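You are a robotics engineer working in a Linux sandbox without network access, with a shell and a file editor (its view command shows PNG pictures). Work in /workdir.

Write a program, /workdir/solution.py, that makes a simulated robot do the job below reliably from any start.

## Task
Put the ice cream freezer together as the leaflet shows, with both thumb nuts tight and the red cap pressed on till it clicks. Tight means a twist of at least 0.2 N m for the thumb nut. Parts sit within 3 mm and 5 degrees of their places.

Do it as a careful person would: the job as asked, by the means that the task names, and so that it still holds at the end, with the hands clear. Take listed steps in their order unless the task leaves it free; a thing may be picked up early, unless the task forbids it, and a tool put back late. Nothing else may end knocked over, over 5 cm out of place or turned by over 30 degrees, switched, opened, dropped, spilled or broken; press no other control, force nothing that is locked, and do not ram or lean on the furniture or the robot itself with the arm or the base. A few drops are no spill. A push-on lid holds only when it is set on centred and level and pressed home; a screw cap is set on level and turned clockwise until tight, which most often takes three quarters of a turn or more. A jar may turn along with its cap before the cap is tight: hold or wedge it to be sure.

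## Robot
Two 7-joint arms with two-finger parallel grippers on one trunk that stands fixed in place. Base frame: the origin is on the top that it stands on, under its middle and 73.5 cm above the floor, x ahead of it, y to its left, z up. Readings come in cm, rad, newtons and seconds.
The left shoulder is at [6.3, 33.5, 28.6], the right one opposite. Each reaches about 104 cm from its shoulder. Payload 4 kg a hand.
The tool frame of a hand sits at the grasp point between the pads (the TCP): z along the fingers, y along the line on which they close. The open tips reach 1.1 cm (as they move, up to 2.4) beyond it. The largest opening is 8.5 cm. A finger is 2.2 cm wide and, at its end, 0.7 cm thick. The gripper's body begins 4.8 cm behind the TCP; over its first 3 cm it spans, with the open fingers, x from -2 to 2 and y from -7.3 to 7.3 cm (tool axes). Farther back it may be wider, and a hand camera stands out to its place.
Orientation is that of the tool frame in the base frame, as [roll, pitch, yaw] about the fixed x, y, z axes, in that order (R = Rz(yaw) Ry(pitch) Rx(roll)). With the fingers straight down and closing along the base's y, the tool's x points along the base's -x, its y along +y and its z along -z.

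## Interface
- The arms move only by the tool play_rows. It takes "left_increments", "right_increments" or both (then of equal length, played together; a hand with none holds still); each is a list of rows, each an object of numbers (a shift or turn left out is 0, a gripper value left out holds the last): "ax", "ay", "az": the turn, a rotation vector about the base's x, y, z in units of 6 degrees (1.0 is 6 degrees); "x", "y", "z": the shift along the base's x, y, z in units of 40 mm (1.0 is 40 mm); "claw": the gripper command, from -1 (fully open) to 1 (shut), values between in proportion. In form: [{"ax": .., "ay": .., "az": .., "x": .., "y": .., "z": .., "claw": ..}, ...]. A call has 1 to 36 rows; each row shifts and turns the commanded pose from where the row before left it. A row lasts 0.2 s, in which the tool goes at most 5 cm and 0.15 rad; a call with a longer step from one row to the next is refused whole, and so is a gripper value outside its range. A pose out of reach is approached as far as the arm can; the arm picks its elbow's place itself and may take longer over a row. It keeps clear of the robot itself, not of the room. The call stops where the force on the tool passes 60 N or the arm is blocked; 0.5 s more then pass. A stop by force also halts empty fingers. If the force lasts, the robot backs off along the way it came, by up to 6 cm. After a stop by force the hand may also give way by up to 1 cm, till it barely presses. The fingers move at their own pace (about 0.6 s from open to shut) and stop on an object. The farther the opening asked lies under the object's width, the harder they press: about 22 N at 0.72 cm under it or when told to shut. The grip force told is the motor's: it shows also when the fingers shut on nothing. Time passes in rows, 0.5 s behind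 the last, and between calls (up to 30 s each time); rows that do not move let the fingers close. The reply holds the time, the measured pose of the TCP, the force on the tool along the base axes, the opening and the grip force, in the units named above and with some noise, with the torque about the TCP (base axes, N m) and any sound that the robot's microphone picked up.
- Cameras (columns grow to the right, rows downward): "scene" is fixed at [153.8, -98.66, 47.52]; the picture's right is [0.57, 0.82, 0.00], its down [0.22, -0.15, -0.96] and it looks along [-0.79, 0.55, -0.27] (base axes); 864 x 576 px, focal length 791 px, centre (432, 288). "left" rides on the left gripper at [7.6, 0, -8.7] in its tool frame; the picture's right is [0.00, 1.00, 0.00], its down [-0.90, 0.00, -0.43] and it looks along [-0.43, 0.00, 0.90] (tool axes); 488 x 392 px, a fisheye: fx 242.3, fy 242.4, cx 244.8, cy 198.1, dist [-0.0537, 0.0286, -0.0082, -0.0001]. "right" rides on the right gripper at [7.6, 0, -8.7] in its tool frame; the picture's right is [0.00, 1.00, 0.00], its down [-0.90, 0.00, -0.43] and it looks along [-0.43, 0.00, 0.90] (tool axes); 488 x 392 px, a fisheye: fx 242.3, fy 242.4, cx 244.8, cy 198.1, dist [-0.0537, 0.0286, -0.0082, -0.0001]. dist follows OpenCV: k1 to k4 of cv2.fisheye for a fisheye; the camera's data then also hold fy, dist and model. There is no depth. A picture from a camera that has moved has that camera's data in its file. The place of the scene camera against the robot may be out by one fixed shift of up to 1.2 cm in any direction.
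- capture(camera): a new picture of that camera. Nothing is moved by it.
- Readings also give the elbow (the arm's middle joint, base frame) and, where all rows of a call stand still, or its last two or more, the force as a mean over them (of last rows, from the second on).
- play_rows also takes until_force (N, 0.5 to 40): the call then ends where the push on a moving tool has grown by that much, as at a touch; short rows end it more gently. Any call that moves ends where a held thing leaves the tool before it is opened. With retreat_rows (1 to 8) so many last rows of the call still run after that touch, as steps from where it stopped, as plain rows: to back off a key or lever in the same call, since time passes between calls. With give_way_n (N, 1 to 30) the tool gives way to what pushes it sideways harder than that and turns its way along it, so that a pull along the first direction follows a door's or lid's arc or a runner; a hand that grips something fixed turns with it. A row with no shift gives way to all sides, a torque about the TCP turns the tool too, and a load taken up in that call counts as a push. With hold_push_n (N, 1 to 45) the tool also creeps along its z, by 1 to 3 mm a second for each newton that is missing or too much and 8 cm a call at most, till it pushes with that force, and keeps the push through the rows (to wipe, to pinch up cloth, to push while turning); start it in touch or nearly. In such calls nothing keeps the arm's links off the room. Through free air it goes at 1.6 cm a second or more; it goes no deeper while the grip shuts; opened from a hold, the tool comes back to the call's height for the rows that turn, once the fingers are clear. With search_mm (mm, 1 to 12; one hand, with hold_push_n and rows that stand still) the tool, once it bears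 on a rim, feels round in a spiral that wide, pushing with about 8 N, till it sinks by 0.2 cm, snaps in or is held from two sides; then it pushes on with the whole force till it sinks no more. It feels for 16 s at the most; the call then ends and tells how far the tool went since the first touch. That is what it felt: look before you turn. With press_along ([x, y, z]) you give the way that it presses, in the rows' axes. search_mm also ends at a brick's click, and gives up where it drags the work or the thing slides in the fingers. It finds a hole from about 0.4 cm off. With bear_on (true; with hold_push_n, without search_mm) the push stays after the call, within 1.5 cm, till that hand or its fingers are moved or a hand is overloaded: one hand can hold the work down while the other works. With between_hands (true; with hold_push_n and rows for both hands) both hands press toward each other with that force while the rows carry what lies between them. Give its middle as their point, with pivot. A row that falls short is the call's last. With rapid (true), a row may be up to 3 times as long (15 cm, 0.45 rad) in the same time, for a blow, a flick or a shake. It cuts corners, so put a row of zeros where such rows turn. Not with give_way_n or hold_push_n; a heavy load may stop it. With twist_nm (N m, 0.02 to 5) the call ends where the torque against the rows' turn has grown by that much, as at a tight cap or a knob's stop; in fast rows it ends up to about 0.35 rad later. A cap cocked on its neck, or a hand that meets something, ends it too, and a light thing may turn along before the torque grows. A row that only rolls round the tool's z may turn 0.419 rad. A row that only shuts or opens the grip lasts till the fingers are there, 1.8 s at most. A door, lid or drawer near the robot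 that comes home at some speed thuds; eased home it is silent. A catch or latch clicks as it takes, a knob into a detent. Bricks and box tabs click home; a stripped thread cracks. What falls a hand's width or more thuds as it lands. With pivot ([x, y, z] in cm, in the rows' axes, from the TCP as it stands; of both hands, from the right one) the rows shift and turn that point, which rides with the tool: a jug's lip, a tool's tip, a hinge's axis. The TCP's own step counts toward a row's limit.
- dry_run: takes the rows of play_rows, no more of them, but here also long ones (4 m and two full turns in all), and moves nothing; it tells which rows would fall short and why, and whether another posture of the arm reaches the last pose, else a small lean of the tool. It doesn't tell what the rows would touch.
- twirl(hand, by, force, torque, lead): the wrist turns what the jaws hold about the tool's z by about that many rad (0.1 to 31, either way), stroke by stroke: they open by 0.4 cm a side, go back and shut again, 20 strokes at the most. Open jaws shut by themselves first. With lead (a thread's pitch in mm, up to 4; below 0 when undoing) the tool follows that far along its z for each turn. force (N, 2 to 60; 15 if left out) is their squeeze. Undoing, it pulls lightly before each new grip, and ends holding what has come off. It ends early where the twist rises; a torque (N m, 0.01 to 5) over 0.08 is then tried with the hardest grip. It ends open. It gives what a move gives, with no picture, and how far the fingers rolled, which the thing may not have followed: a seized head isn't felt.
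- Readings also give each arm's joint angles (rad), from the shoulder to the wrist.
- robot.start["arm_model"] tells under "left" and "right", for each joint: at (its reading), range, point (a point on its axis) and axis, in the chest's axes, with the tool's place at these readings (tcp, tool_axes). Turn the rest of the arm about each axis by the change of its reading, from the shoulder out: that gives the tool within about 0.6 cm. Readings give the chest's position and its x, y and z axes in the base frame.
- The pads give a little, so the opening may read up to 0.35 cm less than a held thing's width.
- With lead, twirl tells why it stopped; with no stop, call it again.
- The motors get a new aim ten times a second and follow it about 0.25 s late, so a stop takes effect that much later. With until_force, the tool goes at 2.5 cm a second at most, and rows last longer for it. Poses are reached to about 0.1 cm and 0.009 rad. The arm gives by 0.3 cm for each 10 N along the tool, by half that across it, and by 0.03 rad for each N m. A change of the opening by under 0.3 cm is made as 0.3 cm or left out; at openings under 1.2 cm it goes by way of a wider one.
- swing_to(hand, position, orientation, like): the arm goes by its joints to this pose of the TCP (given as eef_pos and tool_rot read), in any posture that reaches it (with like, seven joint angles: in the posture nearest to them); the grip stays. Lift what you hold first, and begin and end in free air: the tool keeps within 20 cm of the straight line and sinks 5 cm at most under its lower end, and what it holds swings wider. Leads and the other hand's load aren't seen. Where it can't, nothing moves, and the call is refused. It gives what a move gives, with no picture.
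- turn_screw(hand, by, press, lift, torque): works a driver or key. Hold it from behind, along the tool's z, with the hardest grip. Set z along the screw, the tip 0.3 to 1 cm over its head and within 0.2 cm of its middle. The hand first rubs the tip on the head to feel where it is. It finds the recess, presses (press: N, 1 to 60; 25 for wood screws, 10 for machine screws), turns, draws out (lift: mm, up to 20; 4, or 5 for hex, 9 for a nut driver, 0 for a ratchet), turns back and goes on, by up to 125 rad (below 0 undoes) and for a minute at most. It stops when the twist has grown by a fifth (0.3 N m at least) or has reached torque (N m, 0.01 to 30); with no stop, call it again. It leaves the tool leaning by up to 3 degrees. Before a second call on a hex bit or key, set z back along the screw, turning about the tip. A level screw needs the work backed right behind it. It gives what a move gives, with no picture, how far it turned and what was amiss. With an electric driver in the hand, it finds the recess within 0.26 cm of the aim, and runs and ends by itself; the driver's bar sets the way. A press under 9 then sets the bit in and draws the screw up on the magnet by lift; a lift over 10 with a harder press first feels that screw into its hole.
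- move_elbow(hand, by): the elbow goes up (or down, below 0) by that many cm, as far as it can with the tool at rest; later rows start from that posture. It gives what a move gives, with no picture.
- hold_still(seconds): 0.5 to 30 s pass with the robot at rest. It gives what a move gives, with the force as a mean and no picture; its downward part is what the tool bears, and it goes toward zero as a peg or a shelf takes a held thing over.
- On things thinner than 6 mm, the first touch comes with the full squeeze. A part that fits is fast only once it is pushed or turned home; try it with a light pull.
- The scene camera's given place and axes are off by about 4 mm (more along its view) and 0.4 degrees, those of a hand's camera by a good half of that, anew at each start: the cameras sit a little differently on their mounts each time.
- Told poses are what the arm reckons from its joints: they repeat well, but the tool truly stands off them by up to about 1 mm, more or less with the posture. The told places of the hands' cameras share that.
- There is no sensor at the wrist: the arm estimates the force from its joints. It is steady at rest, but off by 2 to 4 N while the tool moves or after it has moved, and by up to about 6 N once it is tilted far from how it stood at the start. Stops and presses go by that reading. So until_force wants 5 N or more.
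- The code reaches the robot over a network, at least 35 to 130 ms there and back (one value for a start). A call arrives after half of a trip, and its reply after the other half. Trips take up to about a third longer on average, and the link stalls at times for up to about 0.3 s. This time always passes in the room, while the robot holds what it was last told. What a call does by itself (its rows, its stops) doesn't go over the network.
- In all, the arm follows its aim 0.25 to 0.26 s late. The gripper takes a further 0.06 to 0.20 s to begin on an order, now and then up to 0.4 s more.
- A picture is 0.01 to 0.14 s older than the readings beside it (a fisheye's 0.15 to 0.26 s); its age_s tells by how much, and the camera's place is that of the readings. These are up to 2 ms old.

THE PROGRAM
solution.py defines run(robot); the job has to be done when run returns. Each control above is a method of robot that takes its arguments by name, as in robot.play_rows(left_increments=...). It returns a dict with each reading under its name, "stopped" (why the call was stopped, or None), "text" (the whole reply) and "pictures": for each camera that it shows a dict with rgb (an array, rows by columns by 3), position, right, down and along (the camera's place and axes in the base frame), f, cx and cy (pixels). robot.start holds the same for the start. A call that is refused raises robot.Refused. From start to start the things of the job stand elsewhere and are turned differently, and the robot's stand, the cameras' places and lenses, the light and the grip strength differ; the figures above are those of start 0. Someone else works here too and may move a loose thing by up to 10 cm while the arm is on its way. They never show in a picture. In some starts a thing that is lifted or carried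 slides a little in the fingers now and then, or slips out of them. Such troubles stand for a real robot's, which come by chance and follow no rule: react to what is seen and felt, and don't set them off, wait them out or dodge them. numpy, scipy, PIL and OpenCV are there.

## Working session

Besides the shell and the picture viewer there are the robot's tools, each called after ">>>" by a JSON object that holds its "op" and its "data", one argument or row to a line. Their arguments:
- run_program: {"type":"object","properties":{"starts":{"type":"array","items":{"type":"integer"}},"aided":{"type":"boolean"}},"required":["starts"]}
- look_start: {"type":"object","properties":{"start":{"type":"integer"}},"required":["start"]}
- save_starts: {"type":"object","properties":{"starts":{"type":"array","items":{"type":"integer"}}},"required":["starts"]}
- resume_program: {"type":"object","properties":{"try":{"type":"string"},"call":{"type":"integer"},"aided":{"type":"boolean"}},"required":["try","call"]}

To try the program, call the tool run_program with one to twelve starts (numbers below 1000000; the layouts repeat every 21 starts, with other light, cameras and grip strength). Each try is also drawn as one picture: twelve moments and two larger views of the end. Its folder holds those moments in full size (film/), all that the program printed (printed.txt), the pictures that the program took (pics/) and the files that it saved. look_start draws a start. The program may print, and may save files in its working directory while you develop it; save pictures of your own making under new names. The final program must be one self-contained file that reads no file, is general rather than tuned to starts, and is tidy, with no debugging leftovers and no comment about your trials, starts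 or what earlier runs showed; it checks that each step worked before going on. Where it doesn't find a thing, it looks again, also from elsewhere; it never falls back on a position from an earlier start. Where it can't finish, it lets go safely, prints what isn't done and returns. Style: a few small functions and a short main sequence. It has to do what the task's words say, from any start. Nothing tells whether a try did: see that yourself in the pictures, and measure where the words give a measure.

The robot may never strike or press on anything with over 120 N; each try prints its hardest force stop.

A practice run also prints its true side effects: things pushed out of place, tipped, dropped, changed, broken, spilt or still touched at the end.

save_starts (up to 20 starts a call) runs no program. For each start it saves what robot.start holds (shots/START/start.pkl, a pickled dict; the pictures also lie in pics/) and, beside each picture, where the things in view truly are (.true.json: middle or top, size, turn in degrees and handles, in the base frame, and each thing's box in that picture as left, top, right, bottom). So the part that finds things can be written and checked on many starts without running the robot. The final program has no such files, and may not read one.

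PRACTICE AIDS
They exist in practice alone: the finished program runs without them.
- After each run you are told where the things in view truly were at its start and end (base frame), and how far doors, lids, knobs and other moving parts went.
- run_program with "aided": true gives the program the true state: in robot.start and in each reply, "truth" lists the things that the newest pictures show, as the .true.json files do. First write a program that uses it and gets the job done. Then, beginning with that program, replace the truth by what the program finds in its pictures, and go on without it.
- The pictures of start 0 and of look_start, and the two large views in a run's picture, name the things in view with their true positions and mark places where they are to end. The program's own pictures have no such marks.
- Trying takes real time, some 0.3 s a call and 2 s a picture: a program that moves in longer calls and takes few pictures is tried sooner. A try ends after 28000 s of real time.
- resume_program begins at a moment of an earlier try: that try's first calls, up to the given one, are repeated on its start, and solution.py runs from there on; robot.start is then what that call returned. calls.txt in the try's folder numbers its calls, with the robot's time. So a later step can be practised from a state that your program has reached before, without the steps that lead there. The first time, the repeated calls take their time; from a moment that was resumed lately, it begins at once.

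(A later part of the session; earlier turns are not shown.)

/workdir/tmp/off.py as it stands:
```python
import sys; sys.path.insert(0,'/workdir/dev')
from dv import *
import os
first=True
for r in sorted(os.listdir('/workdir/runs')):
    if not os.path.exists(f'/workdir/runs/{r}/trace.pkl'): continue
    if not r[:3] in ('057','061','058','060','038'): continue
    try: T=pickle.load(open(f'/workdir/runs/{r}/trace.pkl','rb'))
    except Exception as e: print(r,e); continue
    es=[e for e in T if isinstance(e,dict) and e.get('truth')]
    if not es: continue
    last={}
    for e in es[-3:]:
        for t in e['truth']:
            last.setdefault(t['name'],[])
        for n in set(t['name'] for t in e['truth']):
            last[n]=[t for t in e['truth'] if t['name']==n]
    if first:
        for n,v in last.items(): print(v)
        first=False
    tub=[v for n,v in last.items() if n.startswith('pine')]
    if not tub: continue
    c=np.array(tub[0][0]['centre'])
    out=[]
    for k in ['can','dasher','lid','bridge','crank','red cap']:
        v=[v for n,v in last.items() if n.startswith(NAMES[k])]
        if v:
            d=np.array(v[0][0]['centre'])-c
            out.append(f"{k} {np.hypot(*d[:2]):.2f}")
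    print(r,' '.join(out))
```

>>> {"op": "run_program", "data": {
  "starts": [121,122,123,124,125,126,127,128,129,130,131,132]
}}

```text
start 121: the program ran to its end; ended at 1806 s after 746 calls; force stops 0; side effects: none; picture: runs/070_start121/film.png
truly, at the start (base frame, cm): pine freezer tub middle [57.3, -16.2, 10.0], turned -3.0 degrees; cream can middle [38.1, -18.7, 7.3], turned -3.0 degrees; dasher middle [24.6, -13.8, 10.3], turned -159.0 degrees; can lid middle [25.2, -30.2, 2.4], turned -136.0 degrees; top bridge middle [87.1, -26.0, 2.3], turned -169.0 degrees; freezer crank middle [84.8, -35.7, 4.1], turned 56.0 degrees; thumb nut middle [42.8, -33.2, 2.0], turned -56.0 degrees; thumb nut middle [58.3, -32.5, 2.0], turned 153.0 degrees; crank cap middle [39.2, -12.0, 2.1], turned -91.0 degrees; leaflet middle [68.4, 14.9, 13.3], turned -2.0 degrees; blue pastry board middle [57.1, -20.2, 0.6], turned -3.0 degrees
truly, at the end (base frame, cm): pine freezer tub middle [56.9, -16.0, 10.0], turned -12.0 degrees; cream can middle [56.9, -16.1, 8.7], turned -46.0 degrees; dasher middle [57.0, -16.0, 12.1], turned 168.0 degrees; can lid middle [56.9, -16.0, 15.2], turned 158.0 degrees; top bridge middle [57.0, -16.1, 17.5], turned 168.0 degrees; freezer crank middle [53.8, -15.3, 21.3], turned 168.0 degrees; thumb nut middle [47.2, -13.9, 18.1], turned -66.0 degrees; thumb nut middle [66.6, -18.1, 18.1], turned 129.0 degrees; crank cap middle [57.0, -16.0, 21.2], turned -115.0 degrees; mill crank middle [43.0, 45.9, 39.7], turned to 0.0 degrees (shut 0.0, open 360.0); blue pastry board middle [57.1, -20.2, 0.6], turned -3.0 degrees; hand coffee mill middle [43.0, 52.0, 26.5], turned -90.0 degrees; grounds drawer middle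 [40.8, 52.0, 19.8], slid to -0.0 (shut 0.0, open 8.0); leaflet middle [68.4, 14.9, 13.3], turned -2.0 degrees
truly, parts that move: mill crank turns from 0 (shut) to 360 (open) degrees: 0 at the start, 0 to 0 on the way, 0 at the end; grounds drawer slides from 0 (shut) to 80 (open) mm: -0 at the start, -0 to -0 on the way, -0 at the end
bridge: the fingers did not close on it as they should; trying again
The freezer is put together.

start 122: the program ran to its end; ended at 2262 s after 956 calls; force stops 0; side effects: none; picture: runs/070_start122/film.png
truly, at the start (base frame, cm): pine freezer tub middle [52.4, -17.0, 10.0], turned -2.0 degrees; cream can middle [33.9, -20.9, 7.3], turned -157.0 degrees; dasher middle [21.3, -14.5, 10.3], turned -116.0 degrees; can lid middle [18.9, -30.6, 2.4], turned -144.0 degrees; top bridge middle [77.5, -20.6, 2.3], turned 148.0 degrees; freezer crank middle [91.5, -34.0, 1.8], turned -61.0 degrees; thumb nut middle [73.2, -39.2, 1.0], turned -141.0 degrees; thumb nut middle [62.2, -38.8, 1.3], turned -55.0 degrees; crank cap middle [42.9, -31.1, 2.1], turned -134.0 degrees; leaflet middle [71.7, 15.3, 13.3], turned 4.0 degrees; blue pastry board middle [52.3, -21.0, 0.6], turned -2.0 degrees
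truly, at the end (base frame, cm): pine freezer tub middle [52.0, -16.7, 10.0], turned -11.0 degrees; cream can middle [51.9, -16.7, 8.7], turned 155.0 degrees; dasher middle [51.9, -16.6, 12.1], turned 169.0 degrees; can lid middle [51.9, -16.7, 15.2], turned -146.0 degrees; top bridge middle [52.0, -16.7, 17.5], turned 169.0 degrees; freezer crank middle [55.0, -17.2, 21.3], turned -11.0 degrees; thumb nut middle [42.3, -14.8, 18.1], turned -96.0 degrees; thumb nut middle [61.7, -18.6, 18.1], turned -50.0 degrees; crank cap middle [51.9, -16.6, 21.2], turned -114.0 degrees; mill crank middle [43.0, 45.9, 39.7], turned to 0.0 degrees (shut 0.0, open 360.0); blue pastry board middle [52.3, -21.0, 0.6], turned -2.0 degrees; hand coffee mill middle [43.0, 52.0, 26.5], turned -90.0 degrees
truly, parts that move: mill crank turns from 0 (shut) to 360 (open) degrees: 0 at the start, 0 to 0 on the way, 0 at the end; grounds drawer slides from 0 (shut) to 80 (open) mm: -0 at the start, -0 to -0 on the way, -0 at the end
first thumb nut: it slipped out of the fingers; trying again
crank: it slipped out of the fingers; trying again
The freezer is put together.

start 123: the program ran to its end; ended at 1765 s after 738 calls; force stops 0; side effects: none; picture: runs/070_start123/film.png
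truly, at the start (base frame, cm): pine freezer tub middle [51.7, -16.2, 10.0], turned 0.0 degrees; cream can middle [32.7, -19.8, 7.3], turned 0.0 degrees; dasher middle [19.5, -14.0, 10.3], turned -51.0 degrees; can lid middle [22.8, -30.7, 2.4], turned 0.0 degrees; top bridge middle [75.6, -23.5, 2.3], turned 0.0 degrees; freezer crank middle [90.9, -30.5, 3.5], turned 5.0 degrees; thumb nut middle [84.4, -19.0, 2.0], turned 97.0 degrees; thumb nut middle [59.0, -33.1, 2.0], turned -113.0 degrees; crank cap middle [42.6, -28.9, 2.1], turned -107.0 degrees; mill crank middle [43.0, 45.9, 39.7], turned to 0.0 degrees (shut 0.0, open 360.0); leaflet middle [75.2, 9.6, 13.3], turned 2.0 degrees
truly, at the end (base frame, cm): pine freezer tub middle [51.1, -16.1, 10.0], turned -10.0 degrees; cream can middle [51.0, -16.0, 8.7], turned -55.0 degrees; dasher middle [51.0, -16.0, 12.1], turned -11.0 degrees; can lid middle [51.0, -16.0, 15.2], turned -57.0 degrees; top bridge middle [51.0, -16.1, 17.5], turned -10.0 degrees; freezer crank middle [54.1, -16.6, 21.3], turned -10.0 degrees; thumb nut middle [41.4, -14.3, 18.1], turned 109.0 degrees; thumb nut middle [60.9, -17.9, 18.1], turned -131.0 degrees; crank cap middle [51.0, -16.0, 21.2], turned -92.0 degrees; mill crank middle [43.0, 45.9, 39.7], turned to 0.0 degrees (shut 0.0, open 360.0); blue pastry board middle [51.7, -20.2, 0.6], turned 0.0 degrees; hand coffee mill middle [43.0, 52.0, 26.5], turned -90.0 degrees; grounds drawer middle [40.8, 52.0, 19.8], slid to -0.0 (shut 0.0, open 8.0)
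truly, parts that move: mill crank turns from 0 (shut) to 360 (open) degrees: 0 at the start, 0 to 0 on the way, 0 at the end; grounds drawer slides from 0 (shut) to 80 (open) mm: -0 at the start, -0 to -0 on the way, -0 at the end
The freezer is put together.

start 124: the program ran to its end; ended at 1968 s after 811 calls; force stops 0; side effects: none; picture: runs/070_start124/film.png
truly, at the start (base frame, cm): pine freezer tub middle [45.1, -15.8, 10.0], turned -93.0 degrees; cream can middle [30.4, -19.9, 7.3], turned -1.0 degrees; dasher middle [-1.8, -17.1, 2.0], turned -115.0 degrees; can lid middle [20.5, -32.9, 2.4], turned 42.0 degrees; top bridge middle [78.9, -22.8, 2.3], turned 156.0 degrees; freezer crank middle [90.4, -33.8, 2.9], turned -66.0 degrees; thumb nut middle [55.8, -35.9, 2.0], turned 158.0 degrees; thumb nut middle [66.7, -36.2, 2.0], turned -25.0 degrees; crank cap middle [33.7, -10.6, 2.1], turned 129.0 degrees; blue pastry board middle [49.4, -20.9, 0.6], turned -1.0 degrees
truly, at the end (base frame, cm): pine freezer tub middle [45.3, -15.6, 10.0], turned -103.0 degrees; cream can middle [45.5, -15.6, 8.7], turned -37.0 degrees; dasher middle [45.4, -15.7, 12.1], turned -103.0 degrees; can lid middle [45.5, -15.6, 15.2], turned 33.0 degrees; top bridge middle [45.3, -15.6, 17.5], turned -103.0 degrees; freezer crank middle [46.2, -12.5, 21.3], turned 76.0 degrees; thumb nut middle [43.0, -25.2, 18.1], turned 139.0 degrees; thumb nut middle [47.6, -6.0, 18.1], turned -26.0 degrees; crank cap middle [45.4, -15.7, 21.2], turned -14.0 degrees; mill crank middle [43.0, 45.9, 39.7], turned to 0.0 degrees (shut 0.0, open 360.0); blue pastry board middle [49.4, -20.9, 0.6], turned -1.0 degrees; hand coffee mill middle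 [43.0, 52.0, 26.5], turned -90.0 degrees; grounds drawer middle [40.8, 52.0, 19.8], slid to -0.0 (shut 0.0, open 8.0)
truly, parts that move: mill crank turns from 0 (shut) to 360 (open) degrees: 0 at the start, 0 to 0 on the way, 0 at the end; grounds drawer slides from 0 (shut) to 80 (open) mm: -0 at the start, -0 to -0 on the way, -0 at the end
The freezer is put together.

start 125: the program ran to its end; ended at 3064 s after 1715 calls; force stops 0; side effects: none; picture: runs/070_start125/film.png
truly, at the start (base frame, cm): pine freezer tub middle [51.7, -16.0, 10.0], turned -1.0 degrees; cream can middle [31.8, -13.5, 7.3], turned -78.0 degrees; dasher middle [3.6, -24.8, 2.0], turned 122.0 degrees; can lid middle [18.8, -30.3, 2.4], turned 65.0 degrees; top bridge middle [77.8, -21.9, 2.3], turned -2.0 degrees; freezer crank middle [82.4, -31.1, 4.1], turned -28.0 degrees; thumb nut middle [61.8, -32.7, 2.0], turned 11.0 degrees; thumb nut middle [70.5, -38.7, 0.8], turned 88.0 degrees; crank cap middle [52.8, -30.0, 2.1], turned 119.0 degrees; leaflet middle [73.9, 12.0, 13.3], turned 4.0 degrees; blue pastry board middle [51.6, -20.0, 0.6], turned -1.0 degrees; mill crank middle [43.0, 45.9, 39.7], turned to 0.0 degrees (shut 0.0, open 360.0)
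truly, at the end (base frame, cm): pine freezer tub middle [52.0, -16.1, 10.0], turned -7.0 degrees; cream can middle [52.1, -16.1, 8.7], turned -135.0 degrees; can lid middle [52.1, -16.2, 15.2], turned -48.0 degrees; top bridge middle [52.1, -16.1, 17.5], turned -7.0 degrees; freezer crank middle [55.4, -16.5, 21.3], turned -7.0 degrees; thumb nut middle [61.9, -17.2, 18.1], turned -15.0 degrees; thumb nut middle [42.2, -14.9, 18.1], turned 125.0 degrees; crank cap middle [52.2, -16.1, 21.2], turned 101.0 degrees; mill crank middle [43.0, 45.9, 39.7], turned to 0.0 degrees (shut 0.0, open 360.0); blue pastry board middle [52.0, -20.0, 0.6], turned -1.0 degrees; hand coffee mill middle [43.0, 52.0, 26.5], turned -90.0 degrees; grounds drawer middle [40.8, 52.0, 19.8], slid to -0.0 (shut 0.0, open 8.0)
truly, parts that move: mill crank turns from 0 (shut) to 360 (open) degrees: 0 at the start, 0 to 0 on the way, 0 at the end; grounds drawer slides from 0 (shut) to 80 (open) mm: -0 at the start, -0 to -0 on the way, -0 at the end
lid: it slipped out of the fingers; trying again
lid: it slipped out of the fingers; trying again
lid: the fingers did not close on it as they should; trying again
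lid: it slipped out of the fingers; trying again
lid: the fingers did not close on it as they should; trying again
lid: it slipped out of the fingers; trying again
crank: it slipped out of the fingers; trying again
The freezer is put together.

start 126: the program ran to its end; ended at 2668 s after 1084 calls; force stops 0; side effects: none; picture: runs/070_start126/film.png
truly, at the start (base frame, cm): pine freezer tub middle [51.0, -17.0, 10.0], turned 0.0 degrees; cream can middle [31.0, -12.5, 7.3], turned 179.0 degrees; dasher middle [19.3, -13.5, 10.3], turned 28.0 degrees; can lid middle [19.0, -30.6, 2.4], turned -67.0 degrees; top bridge middle [75.2, -21.8, 2.3], turned -21.0 degrees; freezer crank middle [89.9, -36.9, 1.6], turned 66.0 degrees; thumb nut middle [37.9, -37.4, 2.0], turned -166.0 degrees; thumb nut middle [79.1, -37.0, 2.0], turned -47.0 degrees; crank cap middle [33.2, -28.8, 2.1], turned -40.0 degrees; leaflet middle [64.3, 14.0, 13.3], turned -12.0 degrees; blue pastry board middle [51.0, -21.0, 0.6], turned 0.0 degrees
truly, at the end (base frame, cm): pine freezer tub middle [50.4, -17.4, 10.0], turned -12.0 degrees; cream can middle [50.3, -17.5, 8.7], turned 124.0 degrees; dasher middle [50.3, -17.5, 12.1], turned -11.0 degrees; can lid middle [50.3, -17.5, 15.2], turned -56.0 degrees; top bridge middle [50.3, -17.5, 17.5], turned -12.0 degrees; freezer crank middle [47.2, -16.9, 21.3], turned 169.0 degrees; thumb nut middle [40.7, -15.4, 18.1], turned -174.0 degrees; thumb nut middle [60.0, -19.5, 18.1], turned -176.0 degrees; crank cap middle [50.3, -17.5, 21.2], turned -26.0 degrees; mill crank middle [43.0, 45.9, 39.7], turned to 0.0 degrees (shut 0.0, open 360.0); blue pastry board middle [51.0, -21.0, 0.6], turned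 0.0 degrees; hand coffee mill middle [43.0, 52.0, 26.5], turned -90.0 degrees; leaflet middle [64.3, 14.0, 13.3], turned -12.0 degrees; green cutting board middle [51.0, -11.5, -14.5], turned 0.0 degrees
truly, parts that move: mill crank turns from 0 (shut) to 360 (open) degrees: 0 at the start, 0 to 0 on the way, 0 at the end; grounds drawer slides from 0 (shut) to 80 (open) mm: -0 at the start, -0 to -0 on the way, -0 at the end
first thumb nut: it slipped out of the fingers; trying again
first thumb nut: it slipped out of the fingers; trying again
first thumb nut: the fingers did not close on it as they should; trying again
first thumb nut: the fingers did not close on it as they should; trying again
first thumb nut: it slipped out of the fingers; trying again
crank: it slipped out of the fingers; trying again
crank: it slipped out of the fingers; trying again
The freezer is put together.

start 127: the program ran to its end; ended at 2031 s after 995 calls; force stops 0; side effects: none; picture: runs/070_start127/film.png
truly, at the start (base frame, cm): pine freezer tub middle [48.1, -16.5, 10.0], turned 0.0 degrees; cream can middle [29.5, -10.2, 7.3], turned 97.0 degrees; dasher middle [-3.3, -15.8, 2.0], turned 100.0 degrees; can lid middle [19.2, -31.0, 2.4], turned 0.0 degrees; top bridge middle [71.9, -23.9, 2.3], turned 0.0 degrees; freezer crank middle [71.5, -31.8, 4.1], turned -54.0 degrees; thumb nut middle [44.0, -33.1, 2.0], turned 119.0 degrees; thumb nut middle [50.6, -34.7, 2.0], turned 66.0 degrees; crank cap middle [57.4, -28.9, 2.1], turned 67.0 degrees; leaflet middle [69.3, 13.1, 13.3], turned -4.0 degrees; blue pastry board middle [48.1, -20.5, 0.6], turned 0.0 degrees
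truly, at the end (base frame, cm): pine freezer tub middle [47.6, -16.3, 10.0], turned -9.0 degrees; cream can middle [47.6, -16.2, 8.7], turned 51.0 degrees; can lid middle [47.6, -16.2, 15.2], turned 15.0 degrees; top bridge middle [47.5, -16.2, 17.5], turned -9.0 degrees; freezer crank middle [50.7, -16.6, 21.3], turned -8.0 degrees; thumb nut middle [37.8, -14.7, 18.1], turned 116.0 degrees; thumb nut middle [57.4, -17.9, 18.1], turned 60.0 degrees; crank cap middle [47.5, -16.1, 21.2], turned 147.0 degrees; mill crank middle [33.0, 45.9, 39.7], turned to 0.0 degrees (shut 0.0, open 360.0); blue pastry board middle [48.1, -20.5, 0.6], turned 0.0 degrees; hand coffee mill middle [33.0, 52.0, 26.5], turned -90.0 degrees; mortar middle [61.0, 49.0, 20.3], turned 90.0 degrees
truly, parts that move: mill crank turns from 0 (shut) to 360 (open) degrees: 0 at the start, 0 to 0 on the way, 0 at the end; grounds drawer slides from 0 (shut) to 80 (open) mm: -0 at the start, -0 to -0 on the way, -0 at the end
lid: it slipped out of the fingers; trying again
crank: it slipped out of the fingers; trying again
The freezer is put together.

start 128: the program ran to its end; ended at 1996 s after 858 calls; force stops 0; side effects: none; picture: runs/070_start128/film.png
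truly, at the start (base frame, cm): pine freezer tub middle [50.0, -15.7, 10.0], turned 0.0 degrees; cream can middle [30.3, -15.9, 7.3], turned -87.0 degrees; dasher middle [0.2, -13.7, 2.0], turned 98.0 degrees; can lid middle [54.1, -34.3, 2.4], turned -43.0 degrees; top bridge middle [73.8, -23.2, 2.3], turned 0.0 degrees; freezer crank middle [73.0, -14.1, 4.1], turned -81.0 degrees; thumb nut middle [87.2, -27.7, 1.0], turned -2.0 degrees; thumb nut middle [39.0, -35.6, 2.0], turned -13.0 degrees; crank cap middle [34.8, -30.0, 2.1], turned 54.0 degrees; leaflet middle [79.4, 13.0, 13.3], turned 7.0 degrees; blue pastry board middle [50.0, -19.7, 0.6], turned 0.0 degrees; mill crank middle [43.0, 45.9, 39.7], turned to 0.0 degrees (shut 0.0, open 360.0)
truly, at the end (base frame, cm): pine freezer tub middle [49.5, -15.3, 10.0], turned -8.0 degrees; cream can middle [49.5, -15.2, 8.7], turned -120.0 degrees; can lid middle [49.6, -15.1, 15.2], turned 140.0 degrees; top bridge middle [49.6, -15.2, 17.5], turned 172.0 degrees; freezer crank middle [46.4, -14.7, 21.3], turned 172.0 degrees; thumb nut middle [39.6, -13.9, 18.1], turned -106.0 degrees; thumb nut middle [59.3, -16.6, 18.1], turned -14.0 degrees; crank cap middle [49.6, -15.1, 21.2], turned 68.0 degrees; mill crank middle [43.0, 45.9, 39.7], turned to 0.0 degrees (shut 0.0, open 360.0); blue pastry board middle [50.0, -19.7, 0.6], turned 0.0 degrees; hand coffee mill middle [43.0, 52.0, 26.5], turned -90.0 degrees; grounds drawer middle [40.8, 52.0, 19.8], slid to -0.0 (shut 0.0, open 8.0)
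truly, parts that move: mill crank turns from 0 (shut) to 360 (open) degrees: 0 at the start, 0 to 0 on the way, 0 at the end; grounds drawer slides from 0 (shut) to 80 (open) mm: -0 at the start, -0 to -0 on the way, -0 at the end
The freezer is put together.

start 129: the program ran to its end; ended at 1179 s after 490 calls; force stops 0; side effects: none; picture: runs/070_start129/film.png
truly, at the start (base frame, cm): pine freezer tub middle [48.6, -24.1, 10.0], turned 83.0 degrees; cream can middle [32.2, -10.1, 7.3], turned -3.0 degrees; dasher middle [1.5, -22.3, 2.0], turned -93.0 degrees; can lid middle [22.0, -31.3, 2.4], turned 0.0 degrees; top bridge middle [74.8, -18.5, 2.3], turned -143.0 degrees; freezer crank middle [64.9, -34.3, 4.1], turned -132.0 degrees; thumb nut middle [81.5, -38.6, 1.1], turned -46.0 degrees; thumb nut middle [90.3, -33.1, 0.8], turned -143.0 degrees; crank cap middle [32.6, -27.4, 2.1], turned -179.0 degrees; blue pastry board middle [51.0, -21.0, 0.6], turned 0.0 degrees; leaflet middle [78.0, 14.4, 13.3], turned -8.0 degrees
truly, at the end (base frame, cm): pine freezer tub middle [48.6, -24.1, 10.0], turned 83.0 degrees; cream can middle [48.8, -24.0, 8.7], turned -1.0 degrees; dasher middle [48.8, -24.0, 12.1], turned -97.0 degrees; can lid middle [45.4, -28.6, 8.5], turned 146.0 degrees; top bridge middle [74.8, -18.5, 2.3], turned -143.0 degrees; freezer crank middle [64.9, -34.3, 4.1], turned -132.0 degrees; thumb nut middle [81.5, -38.6, 1.1], turned -45.0 degrees; thumb nut middle [90.3, -33.1, 0.8], turned -143.0 degrees; crank cap middle [32.6, -27.4, 2.1], turned -179.0 degrees; mill crank middle [43.0, 45.9, 39.7], turned to 0.0 degrees (shut 0.0, open 360.0); blue pastry board middle [51.0, -21.0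, 0.6], turned 0.0 degrees; hand coffee mill middle [43.0, 52.0, 26.5], turned -90.0 degrees; grounds drawer middle [40.7, 52.0, 19.8], slid to -0.0 (shut 0.0, open 8.0); leaflet middle [78.0, 14.4, 13.3], turned -8.0 degrees
truly, parts that move: mill crank turns from 0 (shut) to 360 (open) degrees: 0 at the start, 0 to 0 on the way, 0 at the end; grounds drawer slides from 0 (shut) to 80 (open) mm: -0 at the start, -0 to -0 on the way, -0 at the end
lid: it slipped out of the fingers; trying again
Stopped, as the lid was not found. Not fitted: lid, bridge, first thumb nut, second thumb nut, crank, red cap.

start 130: the program ran to its end; ended at 2234 s after 910 calls; force stops 0; side effects: none; picture: runs/070_start130/film.png
truly, at the start (base frame, cm): pine freezer tub middle [52.9, -14.6, 10.0], turned 1.0 degrees; cream can middle [49.5, -29.1, 7.3], turned -88.0 degrees; dasher middle [27.7, -17.2, 10.3], turned -52.0 degrees; can lid middle [20.2, -33.3, 2.2], turned -142.0 degrees; top bridge middle [76.8, -21.8, 2.3], turned 1.0 degrees; freezer crank middle [91.7, -31.2, 1.8], turned 54.0 degrees; thumb nut middle [74.0, -36.4, 1.3], turned 87.0 degrees; thumb nut middle [57.9, -34.1, 2.0], turned -108.0 degrees; crank cap middle [37.8, -25.5, 2.1], turned -174.0 degrees; mill crank middle [43.0, 45.9, 39.7], turned to 0.0 degrees (shut 0.0, open 360.0); blue pastry board middle [52.9, -18.6, 0.6], turned 1.0 degrees; leaflet middle [74.3, 16.3, 13.3], turned 7.0 degrees
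truly, at the end (base frame, cm): pine freezer tub middle [52.6, -15.1, 10.0], turned -8.0 degrees; cream can middle [52.6, -15.0, 8.7], turned -99.0 degrees; dasher middle [52.5, -15.0, 12.1], turned -9.0 degrees; can lid middle [52.6, -14.9, 15.2], turned -146.0 degrees; top bridge middle [52.6, -15.0, 17.5], turned -8.0 degrees; freezer crank middle [55.7, -15.5, 21.3], turned -9.0 degrees; thumb nut middle [42.8, -13.7, 18.1], turned 61.0 degrees; thumb nut middle [62.4, -16.5, 18.1], turned -115.0 degrees; crank cap middle [52.5, -15.0, 21.2], turned -161.0 degrees; mill crank middle [43.0, 45.9, 39.7], turned to 0.0 degrees (shut 0.0, open 360.0); blue pastry board middle [52.9, -18.6, 0.6], turned 1.0 degrees; hand coffee mill middle [43.0, 52.0, 26.5], turned -90.0 degrees; grounds drawer middle [40.7, 52.0, 19.8], slid to -0.0 (shut 0.0, open 8.0); leaflet middle [74.3, 16.3, 13.3], turned 7.0 degrees
truly, parts that move: mill crank turns from 0 (shut) to 360 (open) degrees: 0 at the start, 0 to 0 on the way, 0 at the end; grounds drawer slides from 0 (shut) to 80 (open) mm: -0 at the start, -0 to -0 on the way, -0 at the end
bridge: the fingers did not close on it as they should; trying again
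crank: it slipped out of the fingers; trying again
The freezer is put together.

start 131: the program ran to its end; ended at 1994 s after 849 calls; force stops 0; side effects: none; picture: runs/070_start131/film.png
truly, at the start (base frame, cm): pine freezer tub middle [64.0, -11.6, 10.0], turned 4.0 degrees; cream can middle [38.9, -20.6, 7.3], turned 153.0 degrees; dasher middle [26.8, -8.1, 10.3], turned 150.0 degrees; can lid middle [16.4, -23.5, 2.4], turned 180.0 degrees; top bridge middle [73.3, -25.4, 2.3], turned -2.0 degrees; freezer crank middle [81.7, -36.3, 4.1], turned -92.0 degrees; thumb nut middle [62.5, -39.5, 1.3], turned -111.0 degrees; thumb nut middle [56.9, -33.5, 2.0], turned 164.0 degrees; crank cap middle [41.9, -29.1, 2.1], turned -20.0 degrees; blue pastry board middle [49.6, -21.0, 0.6], turned -2.0 degrees; leaflet middle [66.5, 15.5, 13.3], turned -16.0 degrees
truly, at the end (base frame, cm): pine freezer tub middle [64.2, -11.9, 10.0], turned -6.0 degrees; cream can middle [64.3, -12.0, 8.7], turned 70.0 degrees; dasher middle [64.3, -12.1, 12.1], turned 175.0 degrees; can lid middle [64.3, -12.1, 15.2], turned 67.0 degrees; top bridge middle [64.3, -12.0, 17.5], turned -6.0 degrees; freezer crank middle [67.6, -12.4, 21.3], turned -5.0 degrees; thumb nut middle [74.1, -13.0, 18.1], turned 109.0 degrees; thumb nut middle [54.4, -10.9, 18.1], turned 156.0 degrees; crank cap middle [64.4, -12.1, 21.3], turned -10.0 degrees; mill crank middle [43.0, 45.9, 39.7], turned to 0.0 degrees (shut 0.0, open 360.0); blue pastry board middle [49.6, -21.0, 0.6], turned -2.0 degrees; leaflet middle [66.5, 15.5, 13.3], turned -16.0 degrees; hand coffee mill middle [43.0, 52.0, 26.5], turned -90.0 degrees; grounds drawer middle [40.8, 52.0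, 19.8], slid to -0.0 (shut 0.0, open 8.0)
truly, parts that move: mill crank turns from 0 (shut) to 360 (open) degrees: 0 at the start, 0 to 0 on the way, 0 at the end; grounds drawer slides from 0 (shut) to 80 (open) mm: -0 at the start, -0 to -0 on the way, -0 at the end
lid: it slipped out of the fingers; trying again
lid: it slipped out of the fingers; trying again
bridge: it slipped out of the fingers; trying again
crank: it slipped out of the fingers; trying again
The freezer is put together.

start 132: the program ran to its end; ended at 1938 s after 850 calls; force stops 0; side effects: none; picture: runs/070_start132/film.png
truly, at the start (base frame, cm): pine freezer tub middle [50.4, -16.6, 10.0], turned -2.0 degrees; cream can middle [31.3, -19.4, 7.3], turned -2.0 degrees; dasher middle [29.7, -6.3, 10.3], turned 171.0 degrees; can lid middle [10.7, -16.0, 1.8], turned -120.0 degrees; top bridge middle [75.5, -24.9, 2.3], turned 161.0 degrees; freezer crank middle [90.4, -35.5, 1.3], turned -79.0 degrees; thumb nut middle [65.8, -36.9, 2.0], turned 51.0 degrees; thumb nut middle [51.2, -38.2, 1.2], turned 130.0 degrees; crank cap middle [45.5, -31.0, 2.1], turned 74.0 degrees; leaflet middle [75.0, 12.9, 13.3], turned 1.0 degrees; blue pastry board middle [50.3, -20.6, 0.6], turned -2.0 degrees; mill crank middle [43.0, 45.9, 39.7], turned to 0.0 degrees (shut 0.0, open 360.0)
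truly, at the end (base frame, cm): pine freezer tub middle [50.2, -16.5, 10.0], turned -9.0 degrees; cream can middle [50.3, -16.5, 8.7], turned -38.0 degrees; dasher middle [50.3, -16.5, 12.1], turned 172.0 degrees; can lid middle [50.3, -16.6, 15.2], turned -154.0 degrees; top bridge middle [50.3, -16.5, 17.5], turned -9.0 degrees; freezer crank middle [53.5, -16.9, 21.3], turned -8.0 degrees; thumb nut middle [59.9, -18.0, 18.1], turned 35.0 degrees; thumb nut middle [40.4, -14.9, 18.1], turned -151.0 degrees; crank cap middle [50.3, -16.5, 21.2], turned 85.0 degrees; mill crank middle [43.0, 45.9, 39.7], turned to 0.0 degrees (shut 0.0, open 360.0); blue pastry board middle [50.3, -20.6, 0.6], turned -2.0 degrees; hand coffee mill middle [43.0, 52.0, 26.5], turned -90.0 degrees; leaflet middle [75.0, 12.9, 13.3], turned 1.0 degrees
truly, parts that move: mill crank turns from 0 (shut) to 360 (open) degrees: 0 at the start, 0 to 0 on the way, 0 at the end; grounds drawer slides from 0 (shut) to 80 (open) mm: -0 at the start, -0 to -0 on the way, -0 at the end
can: it slipped out of the fingers; trying again
lid: it slipped out of the fingers; trying again
bridge: it slipped out of the fingers; trying again
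crank: it slipped out of the fingers; trying again
The freezer is put together.
```

View /workdir/runs/070_start129/film.png

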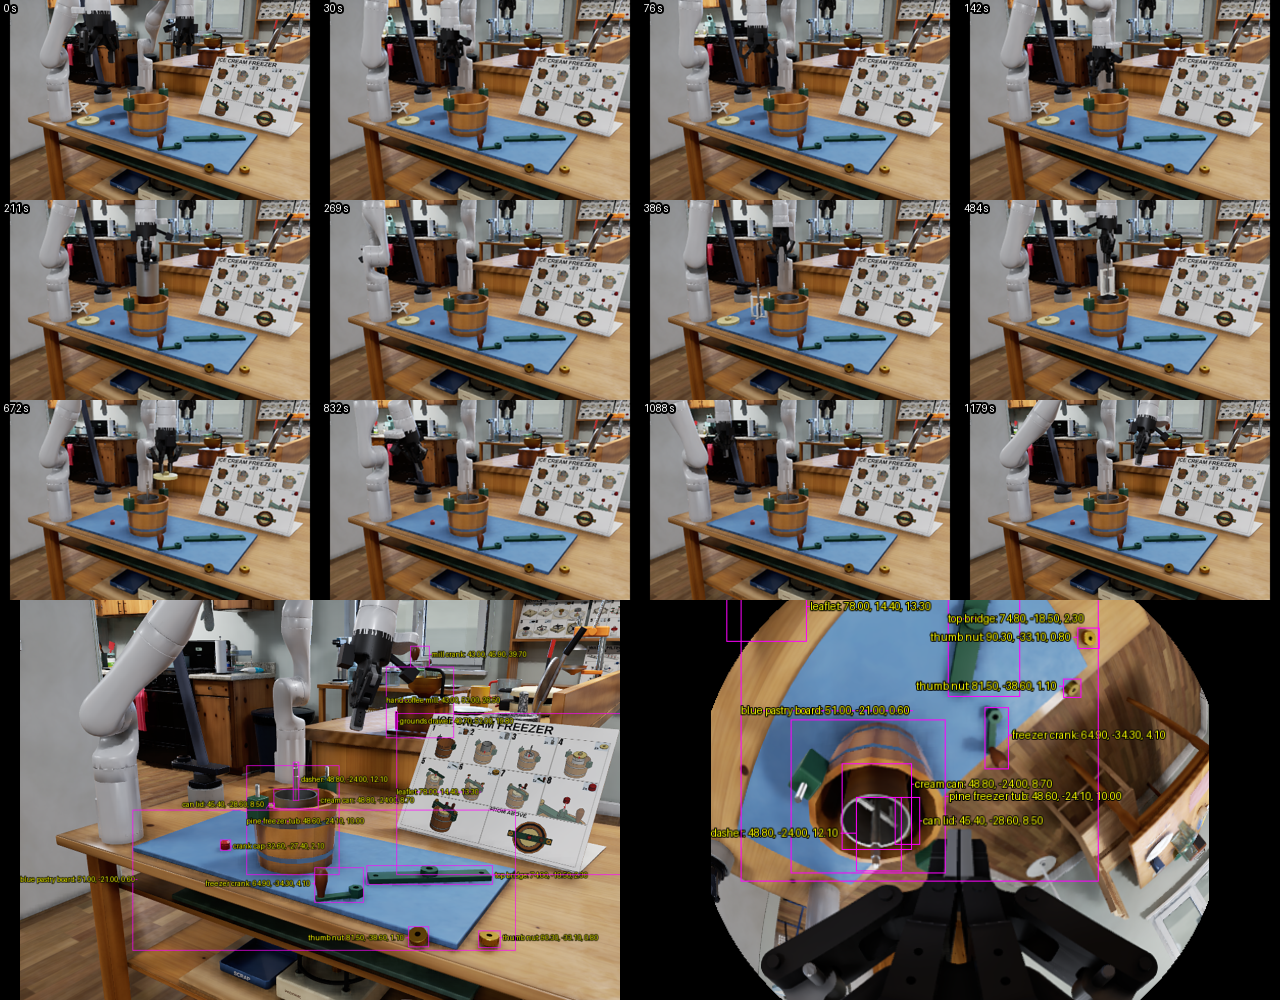

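```bash
cd /workdir; ls runs/070_start129 runs/070_start129/pics | head -30; ls runs/070_start129/pics | wc -l; grep -n -B12 -A6 "left the tool" runs/070_start129/calls.txt | cut -c1-220; cat dev/off.py; cat tools/slips.py
```

```text
runs/070_start129:
calls.txt
film
film.png
pics
printed.txt
solution.py

runs/070_start129/pics:
000_left.json
000_left.png
000_right.json
000_right.png
000_scene.json
000_scene.png
005_right.json
005_right.png
008_right.json
008_right.png
012_right.json
012_right.png
015_right.json
015_right.png
019_right.json
019_right.png
024_right.json
024_right.png
030_right.json
030_right.png
035_right.json
220
"""Views from the pictures of an untraced run."""
from dv import *
import json,os
class Run:
    def __init__(s,run,start=None):
        s.d=f'/workdir/runs/{run}/pics/'; st=pickle.load(open(f"/workdir/shots/{start if start is not None else run.split('start')[1]}/start.pkl",'rb'))
        tool=pose(st['right_eef_pos'],Rotation.from_euler('xyz',st['right_tool_rot']).as_matrix())
        s.c2t=inverse(camera_pose(st['pictures']['right']))@tool; s.mount=pose(); s.start=st
        s.ids=sorted(int(os.path.basename(f).split('_')[0]) for f in glob.glob(s.d+'*_right.png'))[1:]
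    def view(s,i,op=8.5):
        p=json.load(open(s.d+f'{i:03d}_right.json')); p['rgb']=cv2.imread(s.d+f'{i:03d}_right.png')[...,::-1].copy()
        v=View(p,[Thing('hand',gripper_body(round(4*op)/4),camera_pose(p)@s.c2t)],s.mount); v.p=p; v.tool=v.riders[0].pose; return v
    def calibrate(s,T):
        V=[s.view(i) for i in s.ids[:12]]
        T,fit=refine(TUB,T,V,[],doubt_of(X+Y,0.1*Z),(10,8,6,4,3,2,2,1.5,1.5),calibrate=True); return T,fit
def show(T,sh=None):
    c=T[:3,3] if sh is None else apply(T,sh.middle[None])[0]
    return f"foot {T[:3,3]} mid {c} tilt {np.degrees(tilt_of(T)):.1f} lean {np.degrees(T[:2,2])} yaw {np.degrees(yaw_of(T)):.1f}"
import glob,re,sys,pickle,numpy as np
np.set_printoptions(precision=1,suppress=True)
for d in sorted(glob.glob('/workdir/runs/'+sys.argv[1])):
    try: L=open(d+'/log.txt').read().splitlines()
    except: continue
    for i,l in enumerate(L):
        if '~' in l and 'left the tool' in l:
            t=float(l[1:7]); 
            pk=[m for m in L[:i] if 'pick opening' in m][-1]; g=[m for m in L[:i] if 'gauge_load' in m][-1]
            name=[m for m in L[:i] if '> pick' in m][-1].split('pick ')[1]
            at=re.search(r'\[([^\]]*)\] tilt',g).group(1)
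            fol=[m for m in L[i:] if 'search q' in m]
            end=''
            if fol:
                m=re.search(r'\[([^\]]*)\] tilt.*err \[([^\]]*)\] true tilt (\S+)',fol[0])
                if m: end=f"{np.array(m.group(1).split(),float)-np.array(m.group(2).split(),float)} tilt {m.group(3)}"
            row=re.search(r'(play_rows|swing_to|hold_still).*?(row \d+)?( \(right|$)',l)
            print(d.split('/')[-1],name,f"dt {t-float(pk[1:7]):.1f} last at",np.array(at.split(),float),l.split('~')[1][:52].replace('heard: ','').replace('stopped in ',''),'->',end)
```

```bash
cd /workdir && sed -n 1,400p runs/070_start129/calls.txt | awk 'NR>255 && NR<310' | cut -c1-170; python - <<'EOF'
import cv2,glob,numpy as np,os
ims=[]
for s in range(121,133):
    im=cv2.imread(f'/workdir/runs/070_start{s}/film.png')[600:1000,20:620]
    im=cv2.resize(im[100:340,120:440],(427,320)); cv2.putText(im,str(s),(4,20),0,0.7,(0,255,255),2); ims.append(im)
cv2.imwrite('/workdir/tmp/ends.png',np.vstack([np.hstack(ims[i:i+4]) for i in (0,4,8)]))
fs=sorted(glob.glob('/workdir/runs/070_start129/pics/*_right.png')); print([os.path.basename(f)[:3] for f in fs])
EOF
```

```text
256 625.0 s play_rows
257 626.1 s hold_still
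258 626.1 s capture
259 630.5 s play_rows
260 632.5 s play_rows
261 638.5 s swing_to
262 644.8 s play_rows
263 645.9 s hold_still
264 645.9 s capture
265 649.1 s play_rows
266 651.1 s play_rows
267 652.7 s play_rows
268 654.5 s play_rows
269 655.5 s hold_still
270 655.6 s capture
271 657.6 s play_rows
272 660.3 s play_rows
273 666.1 s play_rows
274 670.2 s play_rows
275 672.4 s play_rows
276 673.5 s hold_still
277 673.5 s capture
278 677.1 s play_rows
279 678.1 s hold_still
280 678.2 s capture
281 681.2 s play_rows
282 686.4 s swing_to
283 689.0 s swing_to
284 691.4 s swing_to
285 699.3 s play_rows
286 700.3 s hold_still
287 700.4 s capture
288 705.5 s play_rows
289 707.9 s swing_to
290 710.8 s swing_to
291 714.3 s swing_to
292 716.2 s play_rows
293 717.3 s hold_still
294 717.3 s capture
295 721.0 s play_rows
296 726.6 s play_rows
297 728.8 s play_rows
298 729.9 s hold_still
299 729.9 s capture
300 740.7 s play_rows
301 744.5 s swing_to
302 747.2 s play_rows
303 748.3 s hold_still
304 748.4 s capture
305 749.6 s play_rows
306 753.0 s swing_to
307 756.0 s swing_to
308 759.5 s swing_to
309 764.2 s play_rows
['000', '005', '008', '012', '015', '019', '024', '030', '035', '039', '043', '047', '051', '056', '061', '068', '072', '075', '079', '084', '091', '101', '105', '123', '127', '132', '140', '148', '158', '164', '182', '186', '190', '196', '201', '204', '211', '217', '226', '229', '246', '249', '253', '260', '263', '270', '276', '288', '294', '297', '304', '310', '318', '321', '328', '336', '341', '347', '354', '357', '360', '363', '367', '373', '376', '380', '383', '388', '392', '396', '399', '402', '406', '411', '415', '418', '423', '427', '431', '434', '437', '440', '443', '446', '450', '455', '458', '462', '466', '471', '476', '479', '484', '487', '491', '494', '498',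 '503', '506', '511', '514', '521', '525', '528', '531', '534', '537', '540']
```

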